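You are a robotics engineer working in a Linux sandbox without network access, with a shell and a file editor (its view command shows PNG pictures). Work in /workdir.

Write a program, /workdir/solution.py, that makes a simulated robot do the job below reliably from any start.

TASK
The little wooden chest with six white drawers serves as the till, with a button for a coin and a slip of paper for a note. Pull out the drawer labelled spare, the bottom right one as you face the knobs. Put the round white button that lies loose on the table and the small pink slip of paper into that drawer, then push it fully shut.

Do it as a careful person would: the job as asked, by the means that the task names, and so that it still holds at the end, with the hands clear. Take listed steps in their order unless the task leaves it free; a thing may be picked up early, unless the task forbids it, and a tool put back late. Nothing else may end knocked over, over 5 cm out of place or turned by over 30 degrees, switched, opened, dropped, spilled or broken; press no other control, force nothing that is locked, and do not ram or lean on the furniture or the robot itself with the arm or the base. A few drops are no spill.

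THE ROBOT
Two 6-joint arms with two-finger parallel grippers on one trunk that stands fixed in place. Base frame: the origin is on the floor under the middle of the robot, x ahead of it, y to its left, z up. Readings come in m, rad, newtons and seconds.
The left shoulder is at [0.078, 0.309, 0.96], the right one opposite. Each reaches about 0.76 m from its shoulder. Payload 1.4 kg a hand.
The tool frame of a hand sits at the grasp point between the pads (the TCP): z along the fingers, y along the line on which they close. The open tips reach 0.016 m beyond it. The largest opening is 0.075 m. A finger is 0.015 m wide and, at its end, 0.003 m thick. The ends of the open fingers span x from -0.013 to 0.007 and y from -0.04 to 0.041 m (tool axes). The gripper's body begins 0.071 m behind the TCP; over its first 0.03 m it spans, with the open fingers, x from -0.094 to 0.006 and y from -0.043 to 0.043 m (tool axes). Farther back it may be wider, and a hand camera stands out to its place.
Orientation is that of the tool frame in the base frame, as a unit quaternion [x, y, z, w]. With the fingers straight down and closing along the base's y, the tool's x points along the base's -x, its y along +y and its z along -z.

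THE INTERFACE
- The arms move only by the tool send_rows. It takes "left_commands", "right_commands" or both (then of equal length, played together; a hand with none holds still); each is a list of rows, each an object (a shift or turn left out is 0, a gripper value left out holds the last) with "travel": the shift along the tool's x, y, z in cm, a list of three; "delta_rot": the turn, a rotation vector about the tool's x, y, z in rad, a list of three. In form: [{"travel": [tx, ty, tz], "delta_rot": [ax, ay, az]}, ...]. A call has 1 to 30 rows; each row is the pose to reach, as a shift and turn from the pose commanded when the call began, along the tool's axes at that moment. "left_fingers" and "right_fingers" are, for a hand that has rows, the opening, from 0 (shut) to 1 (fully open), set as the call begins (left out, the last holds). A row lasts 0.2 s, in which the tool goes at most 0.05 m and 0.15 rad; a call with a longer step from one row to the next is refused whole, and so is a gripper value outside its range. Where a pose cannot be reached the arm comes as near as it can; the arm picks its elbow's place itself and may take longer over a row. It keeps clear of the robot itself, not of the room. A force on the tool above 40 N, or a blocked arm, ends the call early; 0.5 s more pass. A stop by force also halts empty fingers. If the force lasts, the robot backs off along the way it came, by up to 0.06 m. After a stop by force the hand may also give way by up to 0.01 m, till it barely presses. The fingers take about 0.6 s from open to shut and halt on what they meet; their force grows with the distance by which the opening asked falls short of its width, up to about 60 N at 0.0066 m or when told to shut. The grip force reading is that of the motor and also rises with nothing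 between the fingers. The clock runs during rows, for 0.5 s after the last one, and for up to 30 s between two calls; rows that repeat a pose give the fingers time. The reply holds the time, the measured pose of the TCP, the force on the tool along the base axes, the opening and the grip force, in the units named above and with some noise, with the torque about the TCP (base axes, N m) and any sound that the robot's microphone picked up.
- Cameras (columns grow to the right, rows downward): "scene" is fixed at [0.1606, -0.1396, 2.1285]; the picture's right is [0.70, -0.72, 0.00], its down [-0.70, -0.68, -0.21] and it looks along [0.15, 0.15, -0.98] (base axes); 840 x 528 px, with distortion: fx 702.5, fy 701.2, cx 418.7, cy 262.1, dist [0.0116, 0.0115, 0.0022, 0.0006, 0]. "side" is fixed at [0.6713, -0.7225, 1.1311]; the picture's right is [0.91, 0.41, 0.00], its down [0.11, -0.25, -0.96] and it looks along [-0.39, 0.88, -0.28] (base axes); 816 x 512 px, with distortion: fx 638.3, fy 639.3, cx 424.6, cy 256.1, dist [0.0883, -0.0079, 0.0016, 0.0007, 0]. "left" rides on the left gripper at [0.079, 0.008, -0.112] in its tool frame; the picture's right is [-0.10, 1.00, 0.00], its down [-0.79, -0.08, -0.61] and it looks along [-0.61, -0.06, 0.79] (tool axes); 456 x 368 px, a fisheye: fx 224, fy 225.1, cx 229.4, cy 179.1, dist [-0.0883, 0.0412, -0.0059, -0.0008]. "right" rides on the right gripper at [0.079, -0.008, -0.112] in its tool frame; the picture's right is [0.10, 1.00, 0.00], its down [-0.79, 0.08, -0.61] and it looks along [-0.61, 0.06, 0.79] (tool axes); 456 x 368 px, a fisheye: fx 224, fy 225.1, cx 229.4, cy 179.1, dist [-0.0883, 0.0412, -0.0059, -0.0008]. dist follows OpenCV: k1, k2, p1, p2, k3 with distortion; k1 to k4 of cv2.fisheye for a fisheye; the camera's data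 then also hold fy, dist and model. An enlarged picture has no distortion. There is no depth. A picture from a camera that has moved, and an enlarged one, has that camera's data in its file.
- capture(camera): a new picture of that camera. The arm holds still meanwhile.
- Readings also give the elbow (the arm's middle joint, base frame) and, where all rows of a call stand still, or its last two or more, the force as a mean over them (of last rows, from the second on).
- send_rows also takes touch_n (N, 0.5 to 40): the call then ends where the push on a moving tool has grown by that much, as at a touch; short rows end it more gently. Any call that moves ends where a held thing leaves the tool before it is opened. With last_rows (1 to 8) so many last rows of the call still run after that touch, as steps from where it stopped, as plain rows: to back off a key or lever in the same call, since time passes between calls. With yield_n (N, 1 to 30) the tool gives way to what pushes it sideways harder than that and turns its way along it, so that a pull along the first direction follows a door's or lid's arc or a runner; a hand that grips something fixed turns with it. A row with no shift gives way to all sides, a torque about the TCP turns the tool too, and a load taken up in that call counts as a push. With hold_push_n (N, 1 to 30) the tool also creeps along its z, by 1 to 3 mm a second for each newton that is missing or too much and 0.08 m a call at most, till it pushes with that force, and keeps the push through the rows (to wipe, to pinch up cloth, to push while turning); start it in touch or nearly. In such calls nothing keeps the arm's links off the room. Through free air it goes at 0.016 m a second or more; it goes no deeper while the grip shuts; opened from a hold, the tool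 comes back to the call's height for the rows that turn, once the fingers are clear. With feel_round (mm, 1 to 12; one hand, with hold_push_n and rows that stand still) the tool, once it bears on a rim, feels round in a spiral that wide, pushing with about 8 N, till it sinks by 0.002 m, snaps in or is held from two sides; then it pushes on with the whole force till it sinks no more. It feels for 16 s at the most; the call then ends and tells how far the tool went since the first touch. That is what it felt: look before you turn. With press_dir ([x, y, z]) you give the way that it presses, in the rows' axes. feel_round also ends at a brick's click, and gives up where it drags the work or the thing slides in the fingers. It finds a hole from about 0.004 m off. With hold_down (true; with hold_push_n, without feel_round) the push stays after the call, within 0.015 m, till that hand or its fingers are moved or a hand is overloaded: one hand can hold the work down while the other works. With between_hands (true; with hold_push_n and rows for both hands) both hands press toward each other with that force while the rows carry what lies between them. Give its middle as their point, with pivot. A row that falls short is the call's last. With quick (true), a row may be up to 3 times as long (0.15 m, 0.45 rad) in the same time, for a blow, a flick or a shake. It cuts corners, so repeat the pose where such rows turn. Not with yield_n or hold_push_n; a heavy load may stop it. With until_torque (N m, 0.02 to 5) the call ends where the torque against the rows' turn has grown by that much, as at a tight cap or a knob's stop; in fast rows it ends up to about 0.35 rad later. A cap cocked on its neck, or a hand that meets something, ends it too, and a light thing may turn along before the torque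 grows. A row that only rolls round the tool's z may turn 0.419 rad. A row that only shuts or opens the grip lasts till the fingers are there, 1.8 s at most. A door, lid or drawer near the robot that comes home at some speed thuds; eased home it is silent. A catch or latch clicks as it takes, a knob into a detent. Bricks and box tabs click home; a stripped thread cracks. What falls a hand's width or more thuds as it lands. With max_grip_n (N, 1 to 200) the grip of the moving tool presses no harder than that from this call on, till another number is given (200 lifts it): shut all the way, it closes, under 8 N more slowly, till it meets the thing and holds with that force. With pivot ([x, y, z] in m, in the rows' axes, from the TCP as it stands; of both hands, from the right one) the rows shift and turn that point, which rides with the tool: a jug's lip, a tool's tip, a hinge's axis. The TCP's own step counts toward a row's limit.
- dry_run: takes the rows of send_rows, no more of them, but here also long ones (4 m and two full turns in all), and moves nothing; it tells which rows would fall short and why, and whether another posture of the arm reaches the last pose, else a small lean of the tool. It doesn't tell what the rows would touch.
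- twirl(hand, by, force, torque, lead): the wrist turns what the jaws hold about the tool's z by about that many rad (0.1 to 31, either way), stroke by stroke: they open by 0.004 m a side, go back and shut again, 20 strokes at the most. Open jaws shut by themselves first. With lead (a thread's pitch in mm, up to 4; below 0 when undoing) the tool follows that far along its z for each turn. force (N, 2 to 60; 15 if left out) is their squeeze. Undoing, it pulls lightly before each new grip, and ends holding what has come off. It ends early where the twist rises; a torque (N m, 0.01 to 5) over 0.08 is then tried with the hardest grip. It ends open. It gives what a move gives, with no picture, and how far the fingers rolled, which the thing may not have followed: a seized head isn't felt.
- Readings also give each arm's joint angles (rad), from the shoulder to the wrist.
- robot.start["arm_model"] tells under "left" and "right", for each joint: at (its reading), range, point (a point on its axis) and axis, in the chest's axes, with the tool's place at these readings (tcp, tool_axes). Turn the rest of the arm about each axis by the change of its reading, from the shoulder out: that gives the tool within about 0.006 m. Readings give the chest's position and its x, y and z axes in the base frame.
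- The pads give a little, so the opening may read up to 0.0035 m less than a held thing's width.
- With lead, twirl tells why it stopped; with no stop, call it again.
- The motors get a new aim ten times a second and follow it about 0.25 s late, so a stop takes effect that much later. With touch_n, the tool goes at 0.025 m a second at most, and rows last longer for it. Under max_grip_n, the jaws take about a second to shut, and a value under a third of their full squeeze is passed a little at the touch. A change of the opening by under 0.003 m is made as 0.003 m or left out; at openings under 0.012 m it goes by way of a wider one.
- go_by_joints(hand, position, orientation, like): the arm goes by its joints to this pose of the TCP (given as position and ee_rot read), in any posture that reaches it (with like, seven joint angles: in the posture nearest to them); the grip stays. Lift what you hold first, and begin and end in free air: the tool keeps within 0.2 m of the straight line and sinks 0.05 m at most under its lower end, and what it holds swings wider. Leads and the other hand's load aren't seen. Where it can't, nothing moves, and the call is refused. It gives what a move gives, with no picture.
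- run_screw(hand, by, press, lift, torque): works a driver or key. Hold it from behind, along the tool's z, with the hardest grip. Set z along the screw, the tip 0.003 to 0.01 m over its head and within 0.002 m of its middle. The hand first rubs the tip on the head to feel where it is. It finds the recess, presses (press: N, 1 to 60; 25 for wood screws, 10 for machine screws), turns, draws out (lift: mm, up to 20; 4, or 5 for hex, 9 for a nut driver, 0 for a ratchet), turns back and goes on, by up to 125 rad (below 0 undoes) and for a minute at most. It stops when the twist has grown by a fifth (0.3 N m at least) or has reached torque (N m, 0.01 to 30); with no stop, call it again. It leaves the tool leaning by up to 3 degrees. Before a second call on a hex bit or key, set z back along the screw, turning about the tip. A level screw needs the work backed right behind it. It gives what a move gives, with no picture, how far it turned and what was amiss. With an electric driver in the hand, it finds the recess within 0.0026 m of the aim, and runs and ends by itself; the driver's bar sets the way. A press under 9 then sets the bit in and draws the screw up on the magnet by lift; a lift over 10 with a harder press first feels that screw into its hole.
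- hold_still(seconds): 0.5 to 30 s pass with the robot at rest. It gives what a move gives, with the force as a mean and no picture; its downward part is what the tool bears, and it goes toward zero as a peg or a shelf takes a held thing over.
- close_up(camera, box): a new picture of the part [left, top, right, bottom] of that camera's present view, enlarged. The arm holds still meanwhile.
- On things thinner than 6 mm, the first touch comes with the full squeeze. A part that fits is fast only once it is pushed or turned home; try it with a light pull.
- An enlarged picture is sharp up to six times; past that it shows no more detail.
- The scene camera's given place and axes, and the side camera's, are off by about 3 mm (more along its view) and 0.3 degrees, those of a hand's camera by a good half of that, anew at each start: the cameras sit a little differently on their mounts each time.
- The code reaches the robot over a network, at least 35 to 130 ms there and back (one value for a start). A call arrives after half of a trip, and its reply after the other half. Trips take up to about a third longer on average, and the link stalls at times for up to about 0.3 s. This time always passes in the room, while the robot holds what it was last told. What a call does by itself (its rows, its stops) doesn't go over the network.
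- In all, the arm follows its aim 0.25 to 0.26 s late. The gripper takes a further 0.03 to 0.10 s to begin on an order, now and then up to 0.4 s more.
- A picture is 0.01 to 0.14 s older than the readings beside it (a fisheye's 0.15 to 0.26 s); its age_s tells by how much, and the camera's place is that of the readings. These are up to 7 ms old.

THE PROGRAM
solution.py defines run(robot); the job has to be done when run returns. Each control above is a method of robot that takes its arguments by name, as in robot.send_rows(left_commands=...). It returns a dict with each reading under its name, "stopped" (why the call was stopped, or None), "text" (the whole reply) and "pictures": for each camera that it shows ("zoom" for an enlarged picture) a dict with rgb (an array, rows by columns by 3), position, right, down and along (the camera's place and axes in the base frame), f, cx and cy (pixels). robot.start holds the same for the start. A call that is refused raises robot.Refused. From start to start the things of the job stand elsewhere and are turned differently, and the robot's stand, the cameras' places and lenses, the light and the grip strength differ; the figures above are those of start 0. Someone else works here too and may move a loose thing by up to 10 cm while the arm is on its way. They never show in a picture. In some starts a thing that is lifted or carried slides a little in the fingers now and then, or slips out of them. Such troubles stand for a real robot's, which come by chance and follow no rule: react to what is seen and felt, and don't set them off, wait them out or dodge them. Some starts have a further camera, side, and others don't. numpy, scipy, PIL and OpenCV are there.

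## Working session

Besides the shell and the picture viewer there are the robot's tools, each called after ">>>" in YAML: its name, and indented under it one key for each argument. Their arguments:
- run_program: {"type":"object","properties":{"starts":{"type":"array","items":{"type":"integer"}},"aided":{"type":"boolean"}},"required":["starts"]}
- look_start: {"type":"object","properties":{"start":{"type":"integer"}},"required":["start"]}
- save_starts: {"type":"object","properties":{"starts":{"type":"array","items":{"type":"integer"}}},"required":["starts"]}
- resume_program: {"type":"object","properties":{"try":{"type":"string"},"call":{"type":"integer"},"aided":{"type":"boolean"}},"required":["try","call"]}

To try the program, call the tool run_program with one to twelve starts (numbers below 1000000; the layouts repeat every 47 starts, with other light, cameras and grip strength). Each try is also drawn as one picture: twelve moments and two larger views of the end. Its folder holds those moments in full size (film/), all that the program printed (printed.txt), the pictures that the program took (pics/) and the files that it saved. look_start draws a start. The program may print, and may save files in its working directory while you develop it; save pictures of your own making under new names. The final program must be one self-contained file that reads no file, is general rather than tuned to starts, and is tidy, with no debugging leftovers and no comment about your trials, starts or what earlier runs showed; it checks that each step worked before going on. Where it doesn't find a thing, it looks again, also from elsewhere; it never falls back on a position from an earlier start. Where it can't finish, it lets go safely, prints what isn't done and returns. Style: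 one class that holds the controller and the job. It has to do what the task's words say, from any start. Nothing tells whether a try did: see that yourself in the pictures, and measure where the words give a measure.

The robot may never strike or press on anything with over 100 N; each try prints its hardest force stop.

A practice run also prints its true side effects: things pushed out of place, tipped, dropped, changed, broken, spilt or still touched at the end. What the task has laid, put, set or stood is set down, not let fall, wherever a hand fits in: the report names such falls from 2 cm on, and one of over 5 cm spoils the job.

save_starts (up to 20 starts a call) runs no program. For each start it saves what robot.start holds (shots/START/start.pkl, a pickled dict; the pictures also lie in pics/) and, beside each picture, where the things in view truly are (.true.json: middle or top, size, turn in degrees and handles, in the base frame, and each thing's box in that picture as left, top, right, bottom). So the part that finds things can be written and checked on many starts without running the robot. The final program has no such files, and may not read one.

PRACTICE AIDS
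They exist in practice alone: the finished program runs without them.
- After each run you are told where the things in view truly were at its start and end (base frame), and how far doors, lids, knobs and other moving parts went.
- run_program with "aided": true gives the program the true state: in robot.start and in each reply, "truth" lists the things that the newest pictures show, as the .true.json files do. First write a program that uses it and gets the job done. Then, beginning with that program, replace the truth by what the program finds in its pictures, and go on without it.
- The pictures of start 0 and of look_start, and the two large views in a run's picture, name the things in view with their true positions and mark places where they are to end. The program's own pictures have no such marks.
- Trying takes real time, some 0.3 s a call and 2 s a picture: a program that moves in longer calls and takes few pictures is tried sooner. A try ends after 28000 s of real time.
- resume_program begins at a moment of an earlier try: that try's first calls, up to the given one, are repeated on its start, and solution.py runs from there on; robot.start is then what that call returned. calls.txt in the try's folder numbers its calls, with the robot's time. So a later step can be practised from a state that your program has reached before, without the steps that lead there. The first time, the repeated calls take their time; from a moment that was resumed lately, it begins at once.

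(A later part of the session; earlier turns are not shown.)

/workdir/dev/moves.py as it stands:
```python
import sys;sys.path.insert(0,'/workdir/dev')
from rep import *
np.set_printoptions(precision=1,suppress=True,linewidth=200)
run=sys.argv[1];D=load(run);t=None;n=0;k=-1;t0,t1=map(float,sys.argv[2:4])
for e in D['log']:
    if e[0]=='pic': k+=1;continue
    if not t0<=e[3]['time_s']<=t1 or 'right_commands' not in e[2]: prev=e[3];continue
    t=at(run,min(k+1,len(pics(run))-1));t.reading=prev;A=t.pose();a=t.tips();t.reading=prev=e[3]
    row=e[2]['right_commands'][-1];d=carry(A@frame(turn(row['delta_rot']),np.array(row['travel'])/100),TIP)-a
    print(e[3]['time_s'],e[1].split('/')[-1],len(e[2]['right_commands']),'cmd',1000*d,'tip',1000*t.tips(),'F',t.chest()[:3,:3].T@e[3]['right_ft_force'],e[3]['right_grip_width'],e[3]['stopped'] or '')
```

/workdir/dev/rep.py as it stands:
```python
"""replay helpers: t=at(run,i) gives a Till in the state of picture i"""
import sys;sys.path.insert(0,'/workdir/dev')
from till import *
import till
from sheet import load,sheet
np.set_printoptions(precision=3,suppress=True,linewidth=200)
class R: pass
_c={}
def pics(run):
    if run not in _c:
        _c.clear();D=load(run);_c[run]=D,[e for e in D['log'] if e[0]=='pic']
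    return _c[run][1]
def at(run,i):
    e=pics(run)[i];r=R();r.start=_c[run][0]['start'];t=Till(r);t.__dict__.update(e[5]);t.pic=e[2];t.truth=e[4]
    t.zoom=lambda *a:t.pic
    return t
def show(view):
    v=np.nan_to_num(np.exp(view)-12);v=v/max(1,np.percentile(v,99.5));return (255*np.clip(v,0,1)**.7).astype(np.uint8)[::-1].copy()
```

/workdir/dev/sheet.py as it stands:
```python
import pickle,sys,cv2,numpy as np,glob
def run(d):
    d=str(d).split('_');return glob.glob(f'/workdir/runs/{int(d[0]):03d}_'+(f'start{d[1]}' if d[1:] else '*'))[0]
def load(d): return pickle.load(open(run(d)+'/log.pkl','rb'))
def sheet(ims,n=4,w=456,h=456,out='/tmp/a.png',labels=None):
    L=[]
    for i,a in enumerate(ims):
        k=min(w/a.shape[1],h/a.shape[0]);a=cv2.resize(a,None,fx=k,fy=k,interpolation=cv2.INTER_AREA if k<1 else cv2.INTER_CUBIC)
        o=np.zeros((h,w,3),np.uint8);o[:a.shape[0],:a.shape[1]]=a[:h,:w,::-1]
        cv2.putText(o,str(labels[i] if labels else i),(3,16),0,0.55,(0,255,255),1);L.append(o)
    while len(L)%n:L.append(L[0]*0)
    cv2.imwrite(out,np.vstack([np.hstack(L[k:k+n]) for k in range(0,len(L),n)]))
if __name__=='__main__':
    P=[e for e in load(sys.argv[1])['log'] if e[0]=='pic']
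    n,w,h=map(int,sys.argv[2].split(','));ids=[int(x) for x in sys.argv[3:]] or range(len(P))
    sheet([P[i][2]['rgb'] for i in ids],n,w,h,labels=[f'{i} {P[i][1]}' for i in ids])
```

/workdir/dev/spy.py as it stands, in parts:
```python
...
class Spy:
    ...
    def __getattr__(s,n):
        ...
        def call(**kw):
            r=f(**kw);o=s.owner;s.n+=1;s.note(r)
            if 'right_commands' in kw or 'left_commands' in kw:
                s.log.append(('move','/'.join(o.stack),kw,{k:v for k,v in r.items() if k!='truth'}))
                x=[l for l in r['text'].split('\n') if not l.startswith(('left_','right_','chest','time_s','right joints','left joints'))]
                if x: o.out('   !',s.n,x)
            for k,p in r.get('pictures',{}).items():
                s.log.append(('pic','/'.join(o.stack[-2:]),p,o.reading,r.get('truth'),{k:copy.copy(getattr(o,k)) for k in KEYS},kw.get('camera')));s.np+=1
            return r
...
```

>>> run_program:
  starts: [1,3,11,21,18]
  aided: true

```text
start 1: the program ran to its end; ended at 327 s after 262 calls; force stops 0; side effects: none; picture: runs/013_start1/film.png
truly, at the start (base frame, m): spare drawer middle [0.459, 0.1, 0.782], slid to 0.0 (shut 0.0, open 0.095); button middle [0.436, -0.005, 0.762], turned 5.0 degrees; pink offcut of collage paper middle [0.276, 0.106, 0.761], its own corners [[0.276, 0.077, 0.76], [0.301, 0.12, 0.76], [0.275, 0.135, 0.76], [0.25, 0.092, 0.76]], 100% lying open; buds drawer middle [0.312, 0.247, 0.838], slid to 0.0 (shut 0.0, open 0.095); blossoms drawer middle [0.386, 0.174, 0.838], slid to 0.0 (shut 0.0, open 0.095); trim chest middle [0.4, 0.187, 0.819], turned -45.0 degrees; glue sticks drawer middle [0.312, 0.247, 0.782], slid to 0.0 (shut 0.0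, open 0.095); cameos drawer middle [0.386, 0.174, 0.782], slid to 0.0 (shut 0.0, open 0.095); buttons drawer middle [0.459, 0.1, 0.838], slid to 0.0 (shut 0.0, open 0.095); pearl-trimmed dress form middle [0.581, 0.385, 0.872], turned -57.0 degrees; white paper rose middle [0.627, 0.089, 0.772], turned -180.0 degrees; peach-rose dress form middle [0.504, 0.431, 0.779], turned -38.0 degrees; white paper rose middle [0.661, 0.123, 0.772], turned -126.0 degrees; green rose tray middle [0.661, 0.088, 0.767], turned -45.0 degrees; kraft paper sheet middle [0.534, 0.45, 0.761], its own corners [[0.218, 0.468, 0.76], [0.564, 0.123, 0.76], [0.861, 0.421, 0.76], [0.516, 0.766, 0.76]], 100% lying open; white paper rose middle [0.66, 0.054, 0.772], turned -82.0 degrees
truly, at the end (base frame, m): spare drawer middle [0.459, 0.1, 0.782], slid to 0.0 (shut 0.0, open 0.095); button middle [0.455, 0.097, 0.773], turned -16.0 degrees; pink offcut of collage paper middle [0.467, 0.092, 0.774], its own corners [[0.46, 0.064, 0.772], [0.495, 0.1, 0.771], [0.473, 0.12, 0.774], [0.439, 0.084, 0.776]], 100% lying open; buttons drawer middle [0.459, 0.1, 0.838], slid to 0.0 (shut 0.0, open 0.095); blossoms drawer middle [0.386, 0.174, 0.838], slid to 0.0 (shut 0.0, open 0.095); cameos drawer middle [0.386, 0.174, 0.782], slid to 0.0 (shut 0.0, open 0.095); trim chest middle [0.399, 0.187, 0.819], turned -45.0 degrees; buds drawer middle [0.312, 0.247, 0.838], slid to 0.0 (shut 0.0, open 0.095); white paper rose middle [0.627, 0.089, 0.772], turned -180.0 degrees; white paper rose middle [0.66, 0.054, 0.772], turned -82.0 degrees; papered torso middle [0.171, 0.588, 0.766], turned -45.0 degrees; brown offcut of collage paper middle [0.283, 0.615, 0.761], its own corners [[0.263, 0.594,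 0.76], [0.311, 0.608, 0.76], [0.302, 0.637, 0.76], [0.255, 0.622, 0.76]], 100% lying open; green rose tray middle [0.661, 0.088, 0.767], turned -45.0 degrees; glue sticks drawer middle [0.312, 0.247, 0.782], slid to 0.0 (shut 0.0, open 0.095); white paper rose middle [0.661, 0.123, 0.772], turned -126.0 degrees; white paper rose middle [0.696, 0.089, 0.772], turned 36.0 degrees
truly, parts that move: spare drawer slides from 0 (shut) to 95 (open) mm: 0 at the start, 0 to 95 on the way, 0 at the end; buds drawer slides from 0 (shut) to 95 (open) mm: 0 at the start, 0 to 0 on the way, 0 at the end; blossoms drawer slides from 0 (shut) to 95 (open) mm: 0 at the start, 0 to 0 on the way, 0 at the end; glue sticks drawer slides from 0 (shut) to 95 (open) mm: 0 at the start, 0 to 0 on the way, 0 at the end; cameos drawer slides from 0 (shut) to 95 (open) mm: 0 at the start, 0 to 0 on the way, 0 at the end; buttons drawer slides from 0 (shut) to 95 (open) mm: 0 at the start, 0 to 0 on the way, 0 at the end
stowed {'slip', 'button'} drawn 0.0

start 3: the program ran to its end; ended at 433 s after 365 calls; force stops 0; side effects: none; picture: runs/013_start3/film.png
truly, at the start (base frame, m): spare drawer middle [0.459, 0.03, 0.782], slid to 0.0 (shut 0.0, open 0.095); button middle [0.317, -0.1, 0.762], turned 160.0 degrees; pink offcut of collage paper middle [0.276, 0.035, 0.761], its own corners [[0.276, 0.006, 0.76], [0.301, 0.05, 0.76], [0.275, 0.065, 0.76], [0.25, 0.021, 0.76]], 100% lying open; brown offcut of collage paper middle [0.283, 0.545, 0.761], its own corners [[0.263, 0.523, 0.76], [0.311, 0.538, 0.76], [0.302, 0.566, 0.76], [0.254, 0.552, 0.76]], 100% lying open; papered torso middle [0.171, 0.517, 0.766], turned -45.0 degrees; buds drawer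 middle [0.312, 0.177, 0.838], slid to 0.0 (shut 0.0, open 0.095); pearl flourish middle [0.23, 0.611, 0.762], turned -45.0 degrees; buttons drawer middle [0.459, 0.03, 0.838], slid to 0.0 (shut 0.0, open 0.095); white torso middle [0.118, 0.57, 0.766], turned -45.0 degrees; pearl flourish middle [0.201, 0.64, 0.762], turned -45.0 degrees; peach-rose dress form middle [0.503, 0.361, 0.779], turned -38.0 degrees; blossoms drawer middle [0.386, 0.103, 0.838], slid to 0.0 (shut 0.0, open 0.095); glue sticks drawer middle [0.312, 0.177, 0.782], slid to 0.0 (shut 0.0, open 0.095); flourish card middle [0.187, 0.654, 0.76], turned -45.0 degrees; pearl-trimmed dress form middle [0.581, 0.315, 0.872], turned -57.0 degrees; rhinestone flourish middle [0.172, 0.669, 0.762], turned -45.0 degrees
truly, at the end (base frame, m): spare drawer middle [0.46, 0.03, 0.782], slid to -0.0 (shut 0.0, open 0.095); button middle [0.461, 0.031, 0.773], turned 166.0 degrees; pink offcut of collage paper middle [0.475, -0.212, 0.761], its own corners [[0.476, -0.242, 0.76], [0.501, -0.198, 0.76], [0.475, -0.183, 0.76], [0.45, -0.227, 0.76]], 100% lying open; buttons drawer middle [0.46, 0.03, 0.838], slid to 0.0001 (shut 0.0, open 0.095); blossoms drawer middle [0.386, 0.103, 0.838], slid to 0.0 (shut 0.0, open 0.095); cameos drawer middle [0.386, 0.103, 0.782], slid to 0.0 (shut 0.0, open 0.095); trim chest middle [0.4, 0.117, 0.819], turned -45.0 degrees; brown offcut of collage paper middle [0.283, 0.545, 0.761], its own corners [[0.263, 0.523, 0.76], [0.311, 0.538, 0.76], [0.302, 0.566, 0.76], [0.254, 0.552, 0.76]], 100% lying open; white paper rose middle [0.627, 0.018, 0.772], turned -180.0 degrees; papered torso middle [0.171, 0.517, 0.766], turned -45.0 degrees; white paper rose middle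 [0.66, -0.016, 0.772], turned -82.0 degrees; green rose tray middle [0.661, 0.018, 0.767], turned -45.0 degrees; buds drawer middle [0.312, 0.177, 0.838], slid to 0.0 (shut 0.0, open 0.095); pearl flourish middle [0.23, 0.611, 0.762], turned -45.0 degrees; white paper rose middle [0.661, 0.053, 0.772], turned -126.0 degrees; white torso middle [0.118, 0.57, 0.766], turned -45.0 degrees
truly, parts that move: spare drawer slides from 0 (shut) to 95 (open) mm: 0 at the start, 0 to 94.6 on the way, -0 at the end; buds drawer slides from 0 (shut) to 95 (open) mm: 0 at the start, 0 to 0 on the way, 0 at the end; buttons drawer slides from 0 (shut) to 95 (open) mm: 0 at the start, 0 to 0.1 on the way, 0.1 at the end; blossoms drawer slides from 0 (shut) to 95 (open) mm: 0 at the start, 0 to 0 on the way, 0 at the end; glue sticks drawer slides from 0 (shut) to 95 (open) mm: 0 at the start, 0 to 0 on the way, 0 at the end; cameos drawer slides from 0 (shut) to 95 (open) mm: 0 at the start, 0 to 0 on the way, 0 at the end
stowed {'button'} drawn 0.0

start 11: the program ran to its end; ended at 658 s after 344 calls; force stops 6, the hardest at 40 N; side effects: none; picture: runs/013_start11/film.png
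truly, at the start (base frame, m): spare drawer middle [0.495, 0.065, 0.782], slid to 0.0 (shut 0.0, open 0.095); button middle [0.433, 0.027, 0.762], turned -133.0 degrees; pink offcut of collage paper middle [0.311, 0.071, 0.761], its own corners [[0.312, 0.042, 0.76], [0.337, 0.085, 0.76], [0.311, 0.1, 0.76], [0.286, 0.057, 0.76]], 100% lying open; buds drawer middle [0.348, 0.212, 0.838], slid to 0.0 (shut 0.0, open 0.095); blossoms drawer middle [0.421, 0.138, 0.838], slid to 0.0 (shut 0.0, open 0.095); trim chest middle [0.435, 0.152, 0.819], turned -45.0 degrees; glue sticks drawer middle [0.348, 0.212, 0.782], slid to 0.0 (shut 0.0, open 0.095); cameos drawer middle [0.421, 0.138, 0.782], slid to 0.0 (shut 0.0, open 0.095); buttons drawer middle [0.495, 0.065, 0.838], slid to 0.0 (shut 0.0, open 0.095); pearl-trimmed dress form middle [0.616, 0.35, 0.872], turned -57.0 degrees; peach-rose dress form middle [0.539, 0.396, 0.779], turned -38.0 degrees; white paper rose middle [0.662, 0.053, 0.772], turned -180.0 degrees; kraft paper sheet middle [0.57, 0.414, 0.761], its own corners [[0.253, 0.433, 0.76], [0.599, 0.087, 0.76], [0.896, 0.385, 0.76], [0.552, 0.73, 0.76]], 100% lying open
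truly, at the end (base frame, m): spare drawer middle [0.495, 0.065, 0.782], slid to 0.0 (shut 0.0, open 0.095); button middle [0.433, 0.025, 0.762], turned -133.0 degrees; pink offcut of collage paper middle [0.51, 0.071, 0.771], its own corners [[0.504, 0.043, 0.771], [0.539, 0.079, 0.771], [0.517, 0.1, 0.771], [0.482, 0.064, 0.771]], 100% lying open; buttons drawer middle [0.495, 0.065, 0.838], slid to 0.0 (shut 0.0, open 0.095); blossoms drawer middle [0.421, 0.138, 0.838], slid to 0.0 (shut 0.0, open 0.095); cameos drawer middle [0.421, 0.138, 0.782], slid to 0.0 (shut 0.0, open 0.095); trim chest middle [0.435, 0.152, 0.819], turned -45.0 degrees; papered torso middle [0.206, 0.553, 0.766], turned -45.0 degrees; white paper rose middle [0.662, 0.053, 0.772], turned -180.0 degrees; brown offcut of collage paper middle [0.318, 0.58, 0.761], its own corners [[0.299, 0.558, 0.76], [0.346, 0.573, 0.76], [0.338, 0.601, 0.76], [0.29, 0.587, 0.76]], 100% lying open; white paper rose middle [0.696, 0.019, 0.772], turned -82.0 degrees; buds drawer middle [0.348, 0.212, 0.838], slid to 0.0 (shut 0.0, open 0.095); green rose tray middle [0.697, 0.053, 0.767], turned -45.0 degrees; white torso middle [0.153, 0.606, 0.766], turned -45.0 degrees; pearl flourish middle [0.266, 0.646, 0.762], turned -45.0 degrees; white paper rose middle [0.697, 0.088, 0.772], turned -126.0 degrees
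truly, parts that move: spare drawer slides from 0 (shut) to 95 (open) mm: 0 at the start, 0 to 95 on the way, 0 at the end; buds drawer slides from 0 (shut) to 95 (open) mm: 0 at the start, 0 to 0 on the way, 0 at the end; blossoms drawer slides from 0 (shut) to 95 (open) mm: 0 at the start, 0 to 0 on the way, 0 at the end; glue sticks drawer slides from 0 (shut) to 95 (open) mm: 0 at the start, 0 to 0 on the way, 0 at the end; cameos drawer slides from 0 (shut) to 95 (open) mm: 0 at the start, 0 to 0 on the way, 0 at the end; buttons drawer slides from 0 (shut) to 95 (open) mm: 0 at the start, 0 to 0 on the way, 0 at the end
stowed {'slip'} drawn 0.0

start 21: the program ran to its end; ended at 256 s after 194 calls; force stops 0; side effects: none; picture: runs/013_start21/film.png
truly, at the start (base frame, m): spare drawer middle [0.495, 0.065, 0.782], slid to 0.0 (shut 0.0, open 0.095); button middle [0.583, 0.018, 0.762], turned -64.0 degrees; pink offcut of collage paper middle [0.311, 0.071, 0.761], its own corners [[0.312, 0.042, 0.76], [0.337, 0.085, 0.76], [0.311, 0.1, 0.76], [0.286, 0.057, 0.76]], 100% lying open; papered torso middle [0.206, 0.553, 0.766], turned -45.0 degrees; brown offcut of collage paper middle [0.318, 0.58, 0.761], its own corners [[0.299, 0.558, 0.76], [0.346, 0.573, 0.76], [0.338, 0.601, 0.76], [0.29, 0.587, 0.76]], 100% lying open; white torso middle [0.153, 0.606, 0.766], turned -45.0 degrees; pearl flourish middle [0.266, 0.646, 0.762], turned -45.0 degrees; buttons drawer middle [0.495, 0.065, 0.838], slid to 0.0 (shut 0.0, open 0.095); buds drawer middle [0.348, 0.212, 0.838], slid to 0.0 (shut 0.0, open 0.095); pearl flourish middle [0.237, 0.675, 0.762], turned -45.0 degrees; flourish card middle [0.223, 0.689, 0.76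], turned -45.0 degrees; blossoms drawer middle [0.421, 0.138, 0.838], slid to 0.0 (shut 0.0, open 0.095); rhinestone flourish middle [0.208, 0.704, 0.762], turned -45.0 degrees; bare torso middle [0.1, 0.659, 0.766], turned -45.0 degrees; glue sticks drawer middle [0.348, 0.212, 0.782], slid to 0.0 (shut 0.0, open 0.095); white lace strip middle [0.268, 0.736, 0.761], its own corners [[0.199, 0.794, 0.76], [0.314, 0.657, 0.76], [0.338, 0.677, 0.76], [0.223, 0.814, 0.761]], 100% lying open
truly, at the end (base frame, m): spare drawer middle [0.495, 0.065, 0.782], slid to -0.0 (shut 0.0, open 0.095); button middle [0.494, 0.065, 0.773], turned -85.0 degrees; pink offcut of collage paper middle [0.509, 0.067, 0.774], its own corners [[0.504, 0.039, 0.773], [0.536, 0.077, 0.771], [0.513, 0.096, 0.772], [0.481, 0.058, 0.776]], 100% lying open; buttons drawer middle [0.495, 0.065, 0.838], slid to 0.0 (shut 0.0, open 0.095); blossoms drawer middle [0.421, 0.138, 0.838], slid to 0.0 (shut 0.0, open 0.095); cameos drawer middle [0.421, 0.138, 0.782], slid to 0.0 (shut 0.0, open 0.095); papered torso middle [0.206, 0.553, 0.766], turned -45.0 degrees; trim chest middle [0.435, 0.152, 0.819], turned -45.0 degrees; white paper rose middle [0.662, 0.053, 0.772], turned -180.0 degrees; brown offcut of collage paper middle [0.318, 0.58, 0.761], its own corners [[0.299, 0.558, 0.76], [0.346, 0.573, 0.76], [0.338, 0.601, 0.76], [0.29, 0.587, 0.76]], 100% lying open; white paper rose middle [0.696, 0.019, 0.772], turned -82.0 degrees; white torso middle [0.153, 0.606, 0.766], turned -45.0 degrees; pearl flourish middle [0.266, 0.646, 0.762], turned -45.0 degrees; green rose tray middle [0.697, 0.053, 0.767], turned -45.0 degrees; buds drawer middle [0.348, 0.212, 0.838], slid to 0.0 (shut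 0.0, open 0.095); white paper rose middle [0.697, 0.088, 0.772], turned -126.0 degrees
truly, parts that move: spare drawer slides from 0 (shut) to 95 (open) mm: 0 at the start, 0 to 95 on the way, -0 at the end; buttons drawer slides from 0 (shut) to 95 (open) mm: 0 at the start, 0 to 0 on the way, 0 at the end; buds drawer slides from 0 (shut) to 95 (open) mm: 0 at the start, 0 to 0 on the way, 0 at the end; blossoms drawer slides from 0 (shut) to 95 (open) mm: 0 at the start, 0 to 0 on the way, 0 at the end; glue sticks drawer slides from 0 (shut) to 95 (open) mm: 0 at the start, 0 to 0 on the way, 0 at the end; cameos drawer slides from 0 (shut) to 95 (open) mm: 0 at the start, 0 to 0 on the way, 0 at the end
stowed {'button', 'slip'} drawn 0.0

start 18: the program ran to its end; ended at 230 s after 173 calls; force stops 0; side effects: none; picture: runs/013_start18/film.png
truly, at the start (base frame, m): spare drawer middle [0.459, 0.03, 0.782], slid to 0.0 (shut 0.0, open 0.095); button middle [0.434, -0.165, 0.762], turned -48.0 degrees; pink offcut of collage paper middle [0.276, 0.035, 0.761], its own corners [[0.276, 0.006, 0.76], [0.301, 0.05, 0.76], [0.275, 0.065, 0.76], [0.25, 0.021, 0.76]], 100% lying open; brown offcut of collage paper middle [0.283, 0.544, 0.761], its own corners [[0.263, 0.523, 0.76], [0.311, 0.537, 0.76], [0.302, 0.566, 0.76], [0.255, 0.552, 0.76]], 100% lying open; papered torso middle [0.171, 0.517, 0.766], turned -45.0 degrees; pearl flourish middle [0.23, 0.611, 0.762], turned -45.0 degrees; buds drawer middle [0.312, 0.177, 0.838], slid to 0.0 (shut 0.0, open 0.095); white torso middle [0.118, 0.57, 0.766], turned -45.0 degrees; pearl flourish middle [0.201, 0.64, 0.762], turned -45.0 degrees; peach-rose dress form middle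 [0.504, 0.361, 0.779], turned -38.0 degrees; flourish card middle [0.187, 0.654, 0.76], turned -45.0 degrees; glue sticks drawer middle [0.312, 0.177, 0.782], slid to 0.0 (shut 0.0, open 0.095); pearl-trimmed dress form middle [0.581, 0.314, 0.872], turned -57.0 degrees; buttons drawer middle [0.459, 0.03, 0.838], slid to 0.0 (shut 0.0, open 0.095); blossoms drawer middle [0.386, 0.103, 0.838], slid to 0.0 (shut 0.0, open 0.095); rhinestone flourish middle [0.172, 0.669, 0.762], turned -45.0 degrees
truly, at the end (base frame, m): spare drawer middle [0.459, 0.029, 0.782], slid to 0.0 (shut 0.0, open 0.095); button middle [0.457, 0.029, 0.773], turned -68.0 degrees; pink offcut of collage paper middle [0.479, 0.031, 0.775], its own corners [[0.472, 0.004, 0.781], [0.504, 0.039, 0.771], [0.49, 0.056, 0.774], [0.453, 0.027, 0.783]], 93% lying open; buttons drawer middle [0.459, 0.029, 0.838], slid to 0.0 (shut 0.0, open 0.095); blossoms drawer middle [0.386, 0.103, 0.838], slid to 0.0 (shut 0.0, open 0.095); cameos drawer middle [0.386, 0.103, 0.782], slid to 0.0 (shut 0.0, open 0.095); trim chest middle [0.399, 0.117, 0.819], turned -45.0 degrees; brown offcut of collage paper middle [0.283, 0.544, 0.761], its own corners [[0.263, 0.523, 0.76], [0.311, 0.537, 0.76], [0.302, 0.566, 0.76], [0.255, 0.552, 0.76]], 100% lying open; white paper rose middle [0.627, 0.018, 0.772], turned -180.0 degrees; papered torso middle [0.171, 0.517, 0.766], turned -45.0 degrees; white paper rose middle [0.66, -0.016, 0.772], turned -82.0 degrees; green rose tray middle [0.661, 0.018, 0.767], turned -45.0 degrees; pearl flourish middle [0.23, 0.611, 0.762], turned -45.0 degrees; buds drawer middle [0.312, 0.177, 0.838], slid to 0.0 (shut 0.0, open 0.095); white paper rose middle [0.661,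 0.053, 0.772], turned -126.0 degrees; white torso middle [0.118, 0.57, 0.766], turned -45.0 degrees
truly, parts that move: spare drawer slides from 0 (shut) to 95 (open) mm: 0 at the start, 0 to 95 on the way, 0 at the end; buds drawer slides from 0 (shut) to 95 (open) mm: 0 at the start, 0 to 0 on the way, 0 at the end; glue sticks drawer slides from 0 (shut) to 95 (open) mm: 0 at the start, 0 to 0 on the way, 0 at the end; buttons drawer slides from 0 (shut) to 95 (open) mm: 0 at the start, 0 to 0 on the way, 0 at the end; blossoms drawer slides from 0 (shut) to 95 (open) mm: 0 at the start, 0 to 0 on the way, 0 at the end; cameos drawer slides from 0 (shut) to 95 (open) mm: 0 at the start, 0 to 0 on the way, 0 at the end
stowed {'button', 'slip'} drawn 0.0
```

```bash
cd /workdir; cat > dev/tr.sh <<'EOF'
#!/bin/bash
# tr.sh RUNDIRGLOB from to
f=$(ls -d /workdir/runs/$1)/trace.txt
grep -nv -e travel -e settle -e '> ' $f | sed -E 's/ +/ /g; s/\[ /[/g; s/TRUE/T/; s/match_chest/mc/; s/ cpu[0-9]+//' | awk -F: -v a=${2:-0} -v b=${3:-9999} '$1>=a && $1<=b' | awk '{ if ($2=="mc"||$2=="flat") {printf "%s=%s ", $2, $NF} else {print} }' | cut -c1-${W:-190}
EOF
chmod +x dev/tr.sh; dev/tr.sh 013_start3 | head -90
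```

```text
2: fit_fingers True
mc=0.8513 mc=0.8712 mc=0.9653 mc=0.8435 mc=0.9184 mc=0.7908 flat=1.00 flat=1.00 flat=1.00 mc=0.7836 flat=0.99 flat=0.60 mc=0.8005 flat=0.58 mc=0.8311 flat=0.99 flat=0.97 flat=1.00 mc=0.9535 
mc=0.953 mc=0.7908 flat=1.00 flat=0.00 mc=0.8153 flat=0.58 mc=0.8241 flat=0.51 mc=0.9173 flat=0.99 flat=0.66 flat=0.67 mc=0.9488 mc=0.9857 mc=0 flat=0.00 mc=0.7137 flat=1.00 flat=0.00 mc=0.7
```

```bash
cd /workdir; cat > dev/tr.sh <<'EOF'
#!/bin/bash
# tr.sh RUNDIR from to
f=$(ls -d /workdir/runs/$1)/trace.txt
grep -nv -e travel -e settle -e '> [a-z_]* *[a-z]*$' $f | sed -E 's/ +/ /g; s/\[ /[/g; s/TRUE/T/; s/match_chest/mc/; s/ cpu[0-9]+//; s/\.[0-9]+ ?([] ])/\1/g' > /dev/null
python3 - "$f" ${2:-0} ${3:-9999} <<'PY'
import sys,re
out='';
for i,l in enumerate(open(sys.argv[1])):
    if not int(sys.argv[2])<=i<=int(sys.argv[3]): continue
    w=l.split()
    if not w or w[0] in('travel','settle','>'): continue
    if w[0]=='match_chest': out+='m%d '%(100*float(w[-1]));continue
    if w[0]=='flat': out+='f%d '%(100*float(w[-1]));continue
    l=' '.join(w).replace('[ ','[').replace(' ]',']').replace('TRUE','T')
    l=re.sub(r'\[([-\d. ]+)\]',lambda m:'('+','.join('%.0f'%float(x) for x in m.group(1).split())+')',l)
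    if w[0]=='look_at': l=re.sub(r' tip .*?w[\d.]+','',l)
    print(out+'|%d '%i+l[:200]);out=''
print(out)
PY
EOF
dev/tr.sh 013_start3
```

```text
|1 fit_fingers True
m85 m87 m96 |8 find_chest -> None [7/4 t11 tip (85,-91,89) h125 p29 w74.9] cpu6
m84 m91 |14 find_edge -> None [13/8 t15 tip (62,-83,133) h130 p14 w74.9] cpu1
m79 f100 f100 f100 |21 look_at button (-8,-150,0) -> (-9,-149,0) [17/11 t17] T b(-8,-147,2) s(-133,-80,1) d0
m78 f99 f60 |26 look_at slip (-134,-80,1833) -> None [21/14 t19] T b(-8,-147,2) s(-133,-80,1) d0
m80 f57 m83 f99 f97 f100 |35 look_at slip (-132,-80,1833) -> (-134,-81,1833) [28/19 t27] T b(-8,-147,2) s(-133,-80,1) d0
m95 f98 f100 |41 look_at slip (-134,-81,1833) -> (-135,-81,1833) [31/21 t32] T b(-8,-147,2) s(-133,-80,1) d0
|43 relax (0,0,12) -> None [56/21 t62 tip (183,-108,5) h112 p31 w13.9]
m81 f99 f100 |48 look_at slip (190,-116,-1) -> (183,-116,1833) [59/23 t63] T b(-8,-147,2) s(182,-114,1) d0
|49 slide slip L12 -> True [59/23 t63 tip (192,-122,58) h109 p32 w13.9] cpu4
|50 lay_out -> None [59/23 t63 tip (192,-122,58) h109 p32 w13.9] cpu9
m95 |56 grip 0 -> None [71/24 t78 tip (-3,-15,23) h120 p70 w14.5]
|57 grip 0.026 -> None [74/24 t83 tip (-4,-112,21) h120 p70 w26.4]
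|58 relax (14,-24,10) -> None [75/24 t84 tip (10,-135,26) h120 p69 w26.4]
m97 |61 measure_drawer -> 0.095 [79/26 t90 tip (80,-94,87) h126 p30 w74.9] T b(-8,-147,2) s(182,-114,1) d95
|62 pull_drawer -> None [79/26 t90 tip (80,-94,87) h126 p30 w74.9] cpu2
m94 f55 |67 look_at button (-9,-149,0) -> None [82/28 t93] T b(42,-133,2) s(182,-114,1) d95
|68 take_button -> False [82/28 t93 tip (-6,-160,43) h78 p26 w36.0] cpu0
m74 f100 f100 f100 |74 look_at button (44,-134,0) -> (43,-133,0) [86/31 t96] T b(42,-133,2) s(182,-114,1) d95
m83 f100 f98 |80 look_at button (43,-133,0) -> (43,-134,0) [89/33 t99] T b(42,-133,2) s(182,-114,1) d95
|82 grip 0 -> None [95/33 t106 tip (44,-129,3) h90 p25 w20.8]
|83 relax (0,0,25) -> None [96/33 t108 tip (42,-132,21) h91 p24 w20.8]
|84 take_button -> True [96/33 t108 tip (42,-132,21) h91 p24 w20.8] cpu1
m81 |89 grip 0.027 -> None [107/34 t120 tip (1,-45,18) h90 p35 w26.7]
|90 lay_in_drawer button -> None [109/34 t123 tip (1,-46,71) h90 p35 w26.7] cpu1
m79 f93 |95 in_drawer button -> True [113/36 t125 tip (1,-7,161) h90 p21 w74.6] T b(1,-46,13) s(182,-114,1) d95 cpu1
|98 grip 0.014 -> None [115/36 t131 tip (180,-109,42) h117 p12 w13.9]
m0 f44 |102 look_at slip (183,-116,1833) -> None [117/38 t131] T b(1,-46,13) s(182,-114,1) d95
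|103 slide slip L2 -> True [117/38 t131 tip (180,-109,42) h117 p12 w13.9] cpu0
|104 take_slip -> False [117/38 t131 tip (180,-109,42) h117 p12 w13.9] cpu0
m74 f100 f0 |109 look_at slip (184,-114,1833) -> None [121/41 t133] T b(1,-46,13) s(182,-114,1) d95
m78 f57 m83 f48 m91 f99 f56 |120 look_at slip (184,-116,1833) -> None [131/48 t144] T b(1,-46,13) s(182,-114,1) d95
m81 f82 f0 |125 look_at slip (182,-112,1833) -> None [135/51 t148] T b(1,-46,13) s(182,-114,1) d95
|127 grip 0 -> None [137/51 t154 tip (31,-121,34) h104 p62 w0.0]
m94 |131 ! 142 ['heard: thud']
m95 |134 measure_drawer -> -0.003 [147/54 t171 tip (83,-93,92) h123 p30 w74.6] T b(1,48,13) s(182,-114,1) d-0
|135 shut_drawer -> None [147/54 t171 tip (83,-93,92) h123 p30 w74.6] cpu2
m79 f100 f0 |141 look_at slip (184,-112,1833) -> None [151/57 t174] T b(1,48,13) s(182,-114,1) d-0
m81 f57 m82 f51 m91 f99 f66 f67 |153 look_at slip (182,-116,1833) -> (181,-111,1859) [161/64 t186] T b(1,48,13) s(182,-114,1) d-0
|154 lay_out -> None [161/64 t186 tip (215,-97,143) h80 p21 w74.6] cpu5
m94 |160 grip 0 -> None [170/65 t198 tip (-1,-14,24) h120 p70 w14.5]
|161 grip 0.026 -> None [173/65 t204 tip (-1,-109,20) h119 p69 w26.4]
|162 relax (14,-24,10) -> None [174/65 t205 tip (12,-132,25) h120 p69 w26.4]
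m98 |165 measure_drawer -> 0.0945 [178/67 t210 tip (81,-94,88) h126 p30 w74.6] T b(1,-46,13) s(182,-114,1) d94
|166 pull_drawer -> None [178/67 t210 tip (81,-94,88) h126 p30 w74.6] cpu2
|169 grip 0.014 -> None [180/67 t214 tip (180,-100,52) h113 p13 w16.8]
m0 f0 |173 look_at slip (181,-111,1859) -> None [182/69 t214] T b(1,-46,13) s(182,-114,1) d94
|174 slide slip L2 -> True [182/69 t214 tip (180,-100,52) h113 p13 w16.8] cpu0
|175 take_slip -> False [182/69 t214 tip (180,-100,52) h113 p13 w16.8] cpu0
m71 f100 f0 |180 look_at slip (184,-112,1833) -> None [186/72 t216] T b(1,-46,13) s(182,-114,1) d94
m77 f63 f52 |185 look_at slip (280,172,1571) -> None [190/75 t220] T b(1,-46,13) s(182,-114,1) d94
m83 f49 m92 f99 f60 |193 look_at slip (182,-116,1833) -> None [197/80 t228] T b(1,-46,13) s(182,-114,1) d94
m79 f83 f0 |198 look_at slip (178,-110,1833) -> None [201/83 t232] T b(1,-46,13) s(182,-114,1) d94
m94 m96 |205 measure_drawer -> -0.002 [212/86 t255 tip (83,-91,93) h124 p31 w74.9] T b(1,48,13) s(182,-114,1) d-0
|206 shut_drawer -> None [212/86 t255 tip (83,-91,93) h124 p31 w74.9] cpu2
m80 f99 f0 |212 look_at slip (182,-114,1833) -> None [216/89 t258] T b(1,48,13) s(182,-114,1) d-0
m81 f60 m82 f46 m93 f100 f59 |223 look_at slip (182,-116,1833) -> None [226/96 t271] T b(1,48,13) s(182,-114,1) d-0
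m82 f83 f0 |228 look_at slip (180,-112,1833) -> None [230/99 t275] T b(1,48,13) s(182,-114,1) d-0
|229 lay_out -> None [230/99 t275 tip (4,-68,145) h91 p29 w74.9] cpu8
m93 |235 grip 0 -> None [239/100 t288 tip (-1,-14,24) h120 p70 w14.5]
|236 grip 0.026 -> None [242/100 t293 tip (-2,-110,23) h120 p70 w26.4]
|237 relax (14,-24,10) -> None [243/100 t295 tip (11,-131,27) h119 p69 w26.4]
m97 |240 measure_drawer -> 0.0925 [246/102 t299 tip (83,-94,88) h126 p30 w74.9] T b(1,-45,13) s(182,-114,1) d93
|241 pull_drawer -> None [246/102 t299 tip (83,-94,88) h126 p30 w74.9] cpu2
m73 f99 f0 |246 look_at slip (182,-112,1833) -> None [250/105 t301] T b(1,-45,13) s(182,-114,1) d93
m80 f59 m83 f50 m90 f100 f97 f100 |258 look_at slip (182,-116,1833) -> (181,-115,1833) [260/112 t313] T b(1,-45,13) s(182,-114,1) d93
|261 grip 0.014 -> None [262/112 t318 tip (182,-109,42) h116 p12 w13.9]
m0 f53 |265 look_at slip (181,-115,1833) -> None [264/114 t318] T b(1,-45,13) s(182,-114,1) d93
|266 slide slip L2 -> True [264/114 t318 tip (182,-109,42) h116 p12 w13.9] cpu0
|267 take_slip -> False [264/114 t318 tip (182,-109,42) h116 p12 w13.9] cpu0
m73 f99 f0 |272 look_at slip (184,-114,1833) -> None [268/117 t321] T b(1,-45,13) s(182,-114,1) d93
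m79 f59 m82 f47 m91 f99 f93 f91 |284 look_at slip (182,-116,1833) -> (181,-114,1833) [278/124 t332] T b(1,-45,13) s(182,-114,1) d93
|287 grip 0.014 -> None [280/124 t336 tip (183,-106,43) h115 p13 w13.5]
m0 f33 |291 look_at slip (181,-114,1833) -> None [282/126 t336] T b(1,-45,13) s(182,-114,1) d93
|292 slide slip L2 -> True [282/126 t336 tip (183,-106,43) h115 p13 w13.5] cpu0
|293 take_slip -> False [282/126 t336 tip (183,-106,43) h115 p13 w13.5] cpu0
m70 f99 f0 |298 look_at slip (184,-114,1833) -> None [286/129 t338] T b(1,-45,13) s(182,-114,1) d93
m79 f59 m82 f50 m92 f99 f98 f100 |310 look_at slip (182,-116,1833) -> (181,-116,1833) [296/136 t350] T b(1,-45,13) s(182,-114,1) d93
|313 grip 0.014 -> None [298/136 t355 tip (181,-108,41) h118 p13 w13.9]
m0 f48 |317 look_at slip (181,-116,1833) -> None [300/138 t355] T b(1,-45,13) s(182,-114,1) d93
|318 slide slip L2 -> True [300/138 t355 tip (181,-108,41) h118 p13 w13.9] cpu0
|319 take_slip -> False [300/138 t355 tip (181,-108,41) h118 p13 w13.9] cpu0
m68 f99 f0 |324 look_at slip (182,-114,1833) -> None [304/141 t358] T b(1,-45,13) s(182,-114,1) d93
m79 f59 m81 f48 m93 f99 f67 f67 |336 look_at slip (182,-116,1833) -> (180,-110,1859) [314/148 t369] T b(1,-45,13) s(182,-114,1) d93
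|339 grip 0.014 -> None [316/148 t374 tip (181,-103,42) h119 p12 w15.5]
m0 f0 |343 look_at slip (180,-110,1859) -> None [318/150 t374] T b(1,-45,13) s(182,-114,1) d93
|344 slide slip L2 -> True [318/150 t374 tip (181,-103,42) h119 p12 w15.5] cpu0
|345 take_slip -> False [318/150 t374 tip (181,-103,42) h119 p12 w15.5] cpu0
m73 f99 f35 |350 look_at slip (182,-116,1833) -> None [322/153 t376] T b(1,-45,13) s(182,-114,1) d93
m81 f60 m82 f49 m91 f99 f63 f67 |362 look_at slip (182,-116,1833) -> (180,-110,1859) [332/160 t388] T b(1,-45,13) s(182,-114,1) d93
|365 grip 0.014 -> None [334/160 t393 tip (180,-103,41) h117 p12 w15.5]
m0 f0 |369 look_at slip (180,-110,1859) -> None [336/162 t393] T b(1,-45,13) s(182,-114,1) d93
|370 slide slip L2 -> True [336/162 t393 tip (180,-103,41) h117 p12 w15.5] cpu0
|371 take_slip -> False [336/162 t393 tip (180,-103,41) h117 p12 w15.5] cpu0
m71 f99 f0 |376 look_at slip (184,-116,1833) -> None [340/165 t395] T b(1,-45,13) s(182,-114,1) d93
m79 f59 m82 f49 m93 f99 f63 f59 |388 look_at slip (182,-116,1833) -> None [350/172 t406] T b(1,-45,13) s(182,-114,1) d93
m80 f83 f0 |393 look_at slip (180,-112,1833) -> None [354/175 t410] T b(1,-45,13) s(182,-114,1) d93
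m94 m97 |400 measure_drawer -> 0 [365/178 t433 tip (84,-93,91) h124 p30 w74.9] T b(1,48,13) s(182,-114,1) d-0
|401 shut_drawer -> None [365/178 t433 tip (84,-93,91) h124 p30 w74.9] cpu2
|402 edge -0.15999999999999998 stowed {'button'}
```

```bash
cd /workdir; python3 dev/sheet.py 13_3 4,340,340 12 13 18 37 39 40 47 53
```

```text
(no output)
```

View /tmp/a.png

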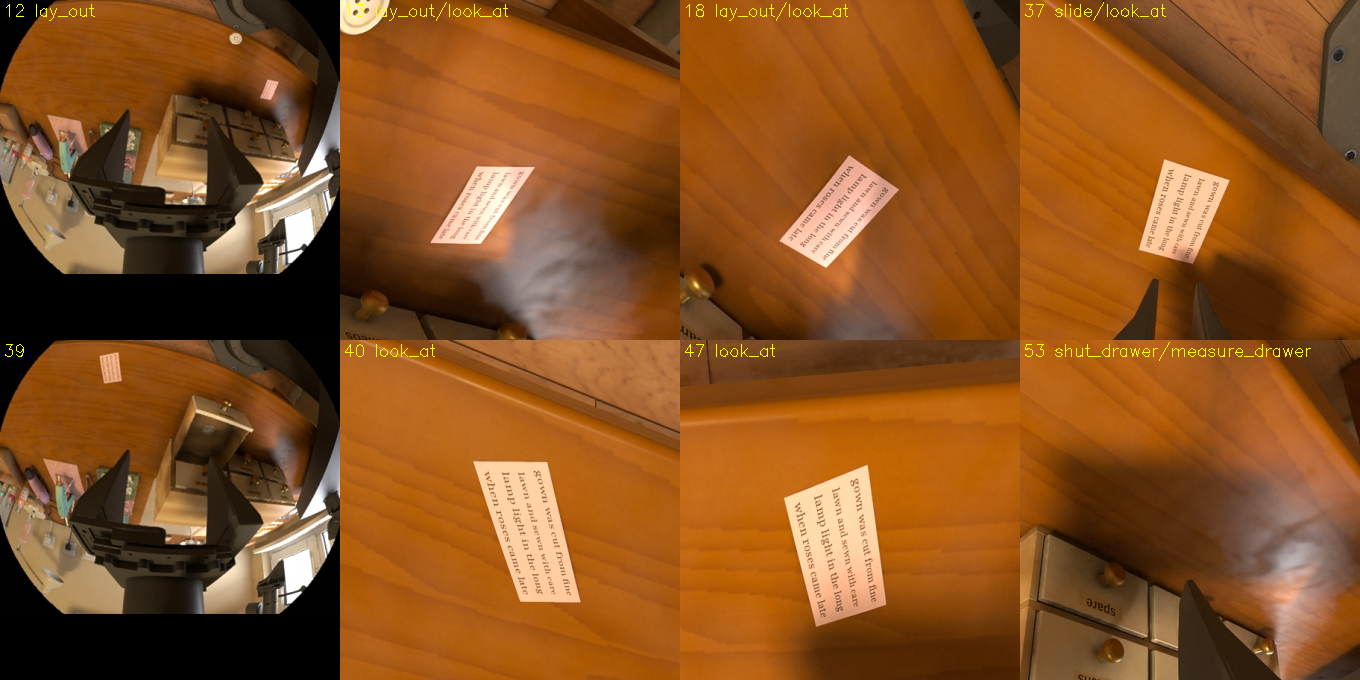

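```bash
cd /workdir; dev/tr.sh 013_start11 0 62; grep -h '!' runs/013_start{1,21,18}/trace.txt | cut -c1-150; grep -h -e 'measure_drawer' -e 'in_drawer [bs].* ->' runs/013_start{1,21,18}/trace.txt | grep -v lay_in | sed -E 's/\[[0-9]+\/.*TRUE//' | cut -c1-100
```

```text
|1 fit_fingers True
m78 m83 m96 |8 find_chest -> None [8/4 t13 tip (85,-92,86) h126 p29 w75.0] cpu5
m84 m89 |14 find_edge -> None [14/8 t17 tip (61,-84,130) h134 p14 w75.0] cpu1
m72 f100 f100 f100 |21 look_at button (-16,-27,0) -> (-17,-26,0) [18/11 t19] T b(-17,-25,2) s(-134,-80,1) d0
f97 f94 f99 |25 look_at slip (-134,-81,1833) -> (-134,-80,1833) [20/13 t19] T b(-17,-25,2) s(-134,-80,1) d0
m90 |30 ! 39 ['stops so far: 1, the hardest at 40 N', 'stopped in row 3 (right hand): the force on the tool passed its limit at 40 N (the readings are from after the stop); the commanded pose is now the measu
|31 ! 40 ['stops so far: 1, the hardest at 40 N']
|32 relax (0,0,12) -> None [40/14 t58 tip (124,-56,12) h89 p57 w0.0]
|33 ! 41 ['stops so far: 1, the hardest at 40 N']
m81 f31 |37 look_at button (129,-56,1) -> None [43/16 t60] T b(-18,-24,2) s(-134,-80,1) d0
|38 slide button L8 -> True [43/16 t60 tip (152,-71,44) h89 p57 w0.0] cpu13
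|39 ! 44 ['stops so far: 1, the hardest at 40 N']
m75 f99 f100 f100 |45 look_at button (-16,-25,0) -> (-17,-25,0) [47/19 t62] T b(-18,-24,2) s(-134,-80,1) d0
|47 ! 48 ['stops so far: 1, the hardest at 40 N']
m88 |50 ! 50 ['stops so far: 1, the hardest at 40 N']
|51 ! 51 ['stops so far: 1, the hardest at 40 N']
|53 ! 52 ['stops so far: 1, the hardest at 40 N']
|54 ! 53 ['stops so far: 1, the hardest at 40 N']
|55 ! 54 ['stops so far: 1, the hardest at 40 N']
|56 ! 55 ['stops so far: 1, the hardest at 40 N']
|57 ! 56 ['stops so far: 1, the hardest at 40 N']
|58 ! 57 ['stops so far: 1, the hardest at 40 N']
|59 ! 58 ['stops so far: 1, the hardest at 40 N']
|60 ! 59 ['stops so far: 1, the hardest at 40 N']
|61 ! 60 ['stops so far: 1, the hardest at 40 N']
|62 ! 61 ['stops so far: 1, the hardest at 40 N']

  measure_drawer -> 0.096  b[128.7 -13.8   2. ] s[ 188.8 -109.3    1. ] d95 
 in_drawer button -> True  b[  0.  -53.4  13. ] s[ 188.8 -109.3    1. ] d94 cpu1
  measure_drawer -> 0.0005  b[ 0.  41.3 13. ] s[ 194.5 -148.9    0. ] d-0 
  measure_drawer -> 0.0955  b[  0.  -53.4  13. ] s[ 194.5 -148.9    0. ] d95 
 in_drawer slip -> True  b[  0.  -53.4  13. ] s[ 10.6 -47.1  14. ] d95 cpu1
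  measure_drawer -> 0.001  b[-0.7 40.6 13. ] s[11.3 45.6 14. ] d0 
  measure_drawer -> 0.0955  b[149.9 -37.9   2. ] s[ 184.6 -113.5    1. ] d95 
 in_drawer button -> True  b[ -0.7 -49.9  13. ] s[ 184.6 -113.5    1. ] d95 cpu1
 in_drawer slip -> True  b[ -0.7 -48.5  13. ] s[  7.8 -35.8  14. ] d95 cpu1
  measure_drawer -> 0.0005  b[-0.7 44.8 13. ] s[ 8.5 56.9 14. ] d-0 
  measure_drawer -> 0.0955  b[ 119.5 -109.3    2. ] s[183.1 -34.3   1. ] d95 
 in_drawer button -> True  b[ -2.1 -49.9  13. ] s[183.1 -34.3   1. ] d95 cpu1
 in_drawer slip -> True  b[ -2.1 -49.9  13. ] s[ 12.  -32.9  15. ] d95 cpu1
  measure_drawer -> 0  b[-1.4 44.1 13. ] s[12.7 61.1 15. ] d0 
```

```bash
cd /workdir; sed -i "s/if not l.startswith(('left_','right_',/if not l.startswith(('stops so far','left_','right_',/" dev/spy.py; python3 dev/moves.py 13_11 19 62 | cut -c1-130; dev/tr.sh 013_start1 | grep -n -A14 'in_drawer button -> True' | tail -14 | cut -c1-170
```

```text
19.3 travel 5 cmd [19.5 -0.3 20.5] tip [ 74.5 -88.  147.6] F [ 1.   3.2 -1.1] 0.075 
36.0 travel 9 cmd [ -92.2   32.3 -122.4] tip [-14.5 -49.7  41.8] F [0.2 0.4 2.8] 0.0 
37.7 settle 2 cmd [ -6.9  19.9 -28. ] tip [-19.6 -32.   11.6] F [ 0.5 -3.3  3.3] 0.0 
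38.5 settle 1 cmd [-1.5  2.7  1.5] tip [-21.3 -28.5  13.9] F [ 0.1 -4.5  0.9] 0.0 
39.3 settle 1 cmd [ 0.2 -0.8 -0.8] tip [-22.5 -28.9  12.6] F [ 1.1 -5.   3.6] 0.0 
40.2 settle 1 cmd [ 1.4 -0.4  0.4] tip [-21.3 -29.2  12.4] F [ 0.2 -2.5  2.3] 0.0 
41.6 slide 4 cmd [ 0.6  6.7 -7.7] tip [-20.5 -19.9  10.7] F [ 0.1 -3.6  3.8] 0.0 
43.0 slide 4 cmd [  7.1 -17.3   1.2] tip [-15.7 -32.2  10.6] F [-1.6  2.9 -2.1] 0.0 
44.5 slide 4 cmd [  9.8 -19.8  -0.4] tip [ -7.5 -54.    6.9] F [-1.1  5.1 -3.9] 0.0 
45.7 slide 3 cmd [  9.4 -12.8  -4.2] tip [ -0.  -65.6   6.6] F [-0.8  3.6 -2.5] 0.0 
47.1 slide 4 cmd [  9.4 -16.1  -0.4] tip [  9.7 -81.2   6.3] F [-0.7  3.5 -2.2] 0.0 
48.3 slide 3 cmd [15.  -0.5 -0.2] tip [ 16.7 -82.1   5.9] F [-3.   0.5 -0.9] 0.0 
49.7 slide 4 cmd [23.4  0.4 -0.1] tip [ 36.3 -84.5   6. ] F [-4.4 -2.7  0.2] 0.0 
51.1 slide 4 cmd [19.2  2.7  0.1] tip [ 60.1 -86.3   5.1] F [-2.6 -3.6  4.8] 0.0 
52.2 slide 2 cmd [10.8  4.4 -0.9] tip [ 74.1 -84.9   5.3] F [-3.4 -4.8  5. ] 0.0 
53.4 slide 3 cmd [12.1  3.   0.5] tip [ 88.4 -81.    5.2] F [-2.3 -2.8  4. ] 0.0 
54.6 slide 3 cmd [11.8  9.   0.2] tip [101.  -73.4   5. ] F [-3.5 -8.4  7.2] 0.0 
55.8 slide 3 cmd [13.2 11.3  0.4] tip [116.7 -62.1   5.5] F [-2.3 -3.5  4.5] 0.0 
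57.2 slide 3 cmd [11.6 10.   1. ] tip [125.4 -53.6   9.4] F [-0.3  0.6  0.3] 0.0 stopped in row 3 (right hand): the force on the t
58.4 relax 3 cmd [-0.3 -0.  12.1] tip [123.3 -55.8  12.6] F [ 0.6  2.5 -5.1] 0.0 
59.6 travel 3 cmd [ 31.3 -10.2  38.1] tip [153.4 -69.9  45.4] F [-0.4  0.3 -5. ] 0.0 
29-|98 grip 0.014 -> None [125/33 t149 tip (186,-106,44) h116 p12 w14.0]
30-m0 f98 f100 |103 look_at slip (189,-110,1833) -> (191,-112,1833) [127/35 t149] T b(0,-53,13) s(189,-109,1) d94
31-|105 relax (0,0,12) -> None [137/35 t160 tip (196,-140,2) h108 p11 w14.0]
32-m67 f51 |109 look_at slip (200,-150,-2) -> None [140/37 t162] T b(0,-53,13) s(194,-149,0) d94
33-|110 slide slip L2 -> True [140/37 t162 tip (197,-144,58) h110 p12 w14.0] cpu1
34-|111 take_slip -> False [140/37 t162 tip (197,-144,58) h110 p12 w14.0] cpu1
35-m76 f77 f0 |116 look_at slip (196,-146,1571) -> None [144/40 t164] T b(0,-53,13) s(194,-149,0) d94
36-m79 f59 m84 f49 m93 f99 f0 |127 look_at slip (192,-152,1571) -> None [154/47 t176] T b(0,-53,13) s(194,-149,0) d94
37-m84 f56 |132 grip 0 -> None [159/49 t185 tip (31,-120,35) h105 p63 w8.0]
38-m90 m95 |138 measure_drawer -> 0.0005 [173/52 t207 tip (83,-92,88) h125 p30 w74.8] T b(0,41,13) s(194,-149,0) d-0
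39-|139 shut_drawer -> None [173/52 t207 tip (83,-92,88) h125 p30 w74.8] cpu1
40-m79 f71 f0 |145 look_at slip (194,-144,1571) -> None [177/55 t209] T b(0,41,13) s(194,-149,0) d-0
41-m78 f59 m85 f47 m94 f100 f0 |156 look_at slip (194,-150,1571) -> None [187/62 t221] T b(0,41,13) s(194,-149,0) d-0
42-m83 f57 |160 lay_out -> None [190/64 t225 tip (2,-68,141) h90 p29 w74.8] cpu7
```

```bash
cd /workdir; ls runs/013_start11/film | head -20; python3 dev/sheet.py 13_11 3,400,400 10 13 15
```

```text
00_0s.png
01_36s.png
02_52s.png
03_84s.png
04_115s.png
05_136s.png
06_196s.png
07_236s.png
08_293s.png
09_405s.png
10_524s.png
11_658s.png
```

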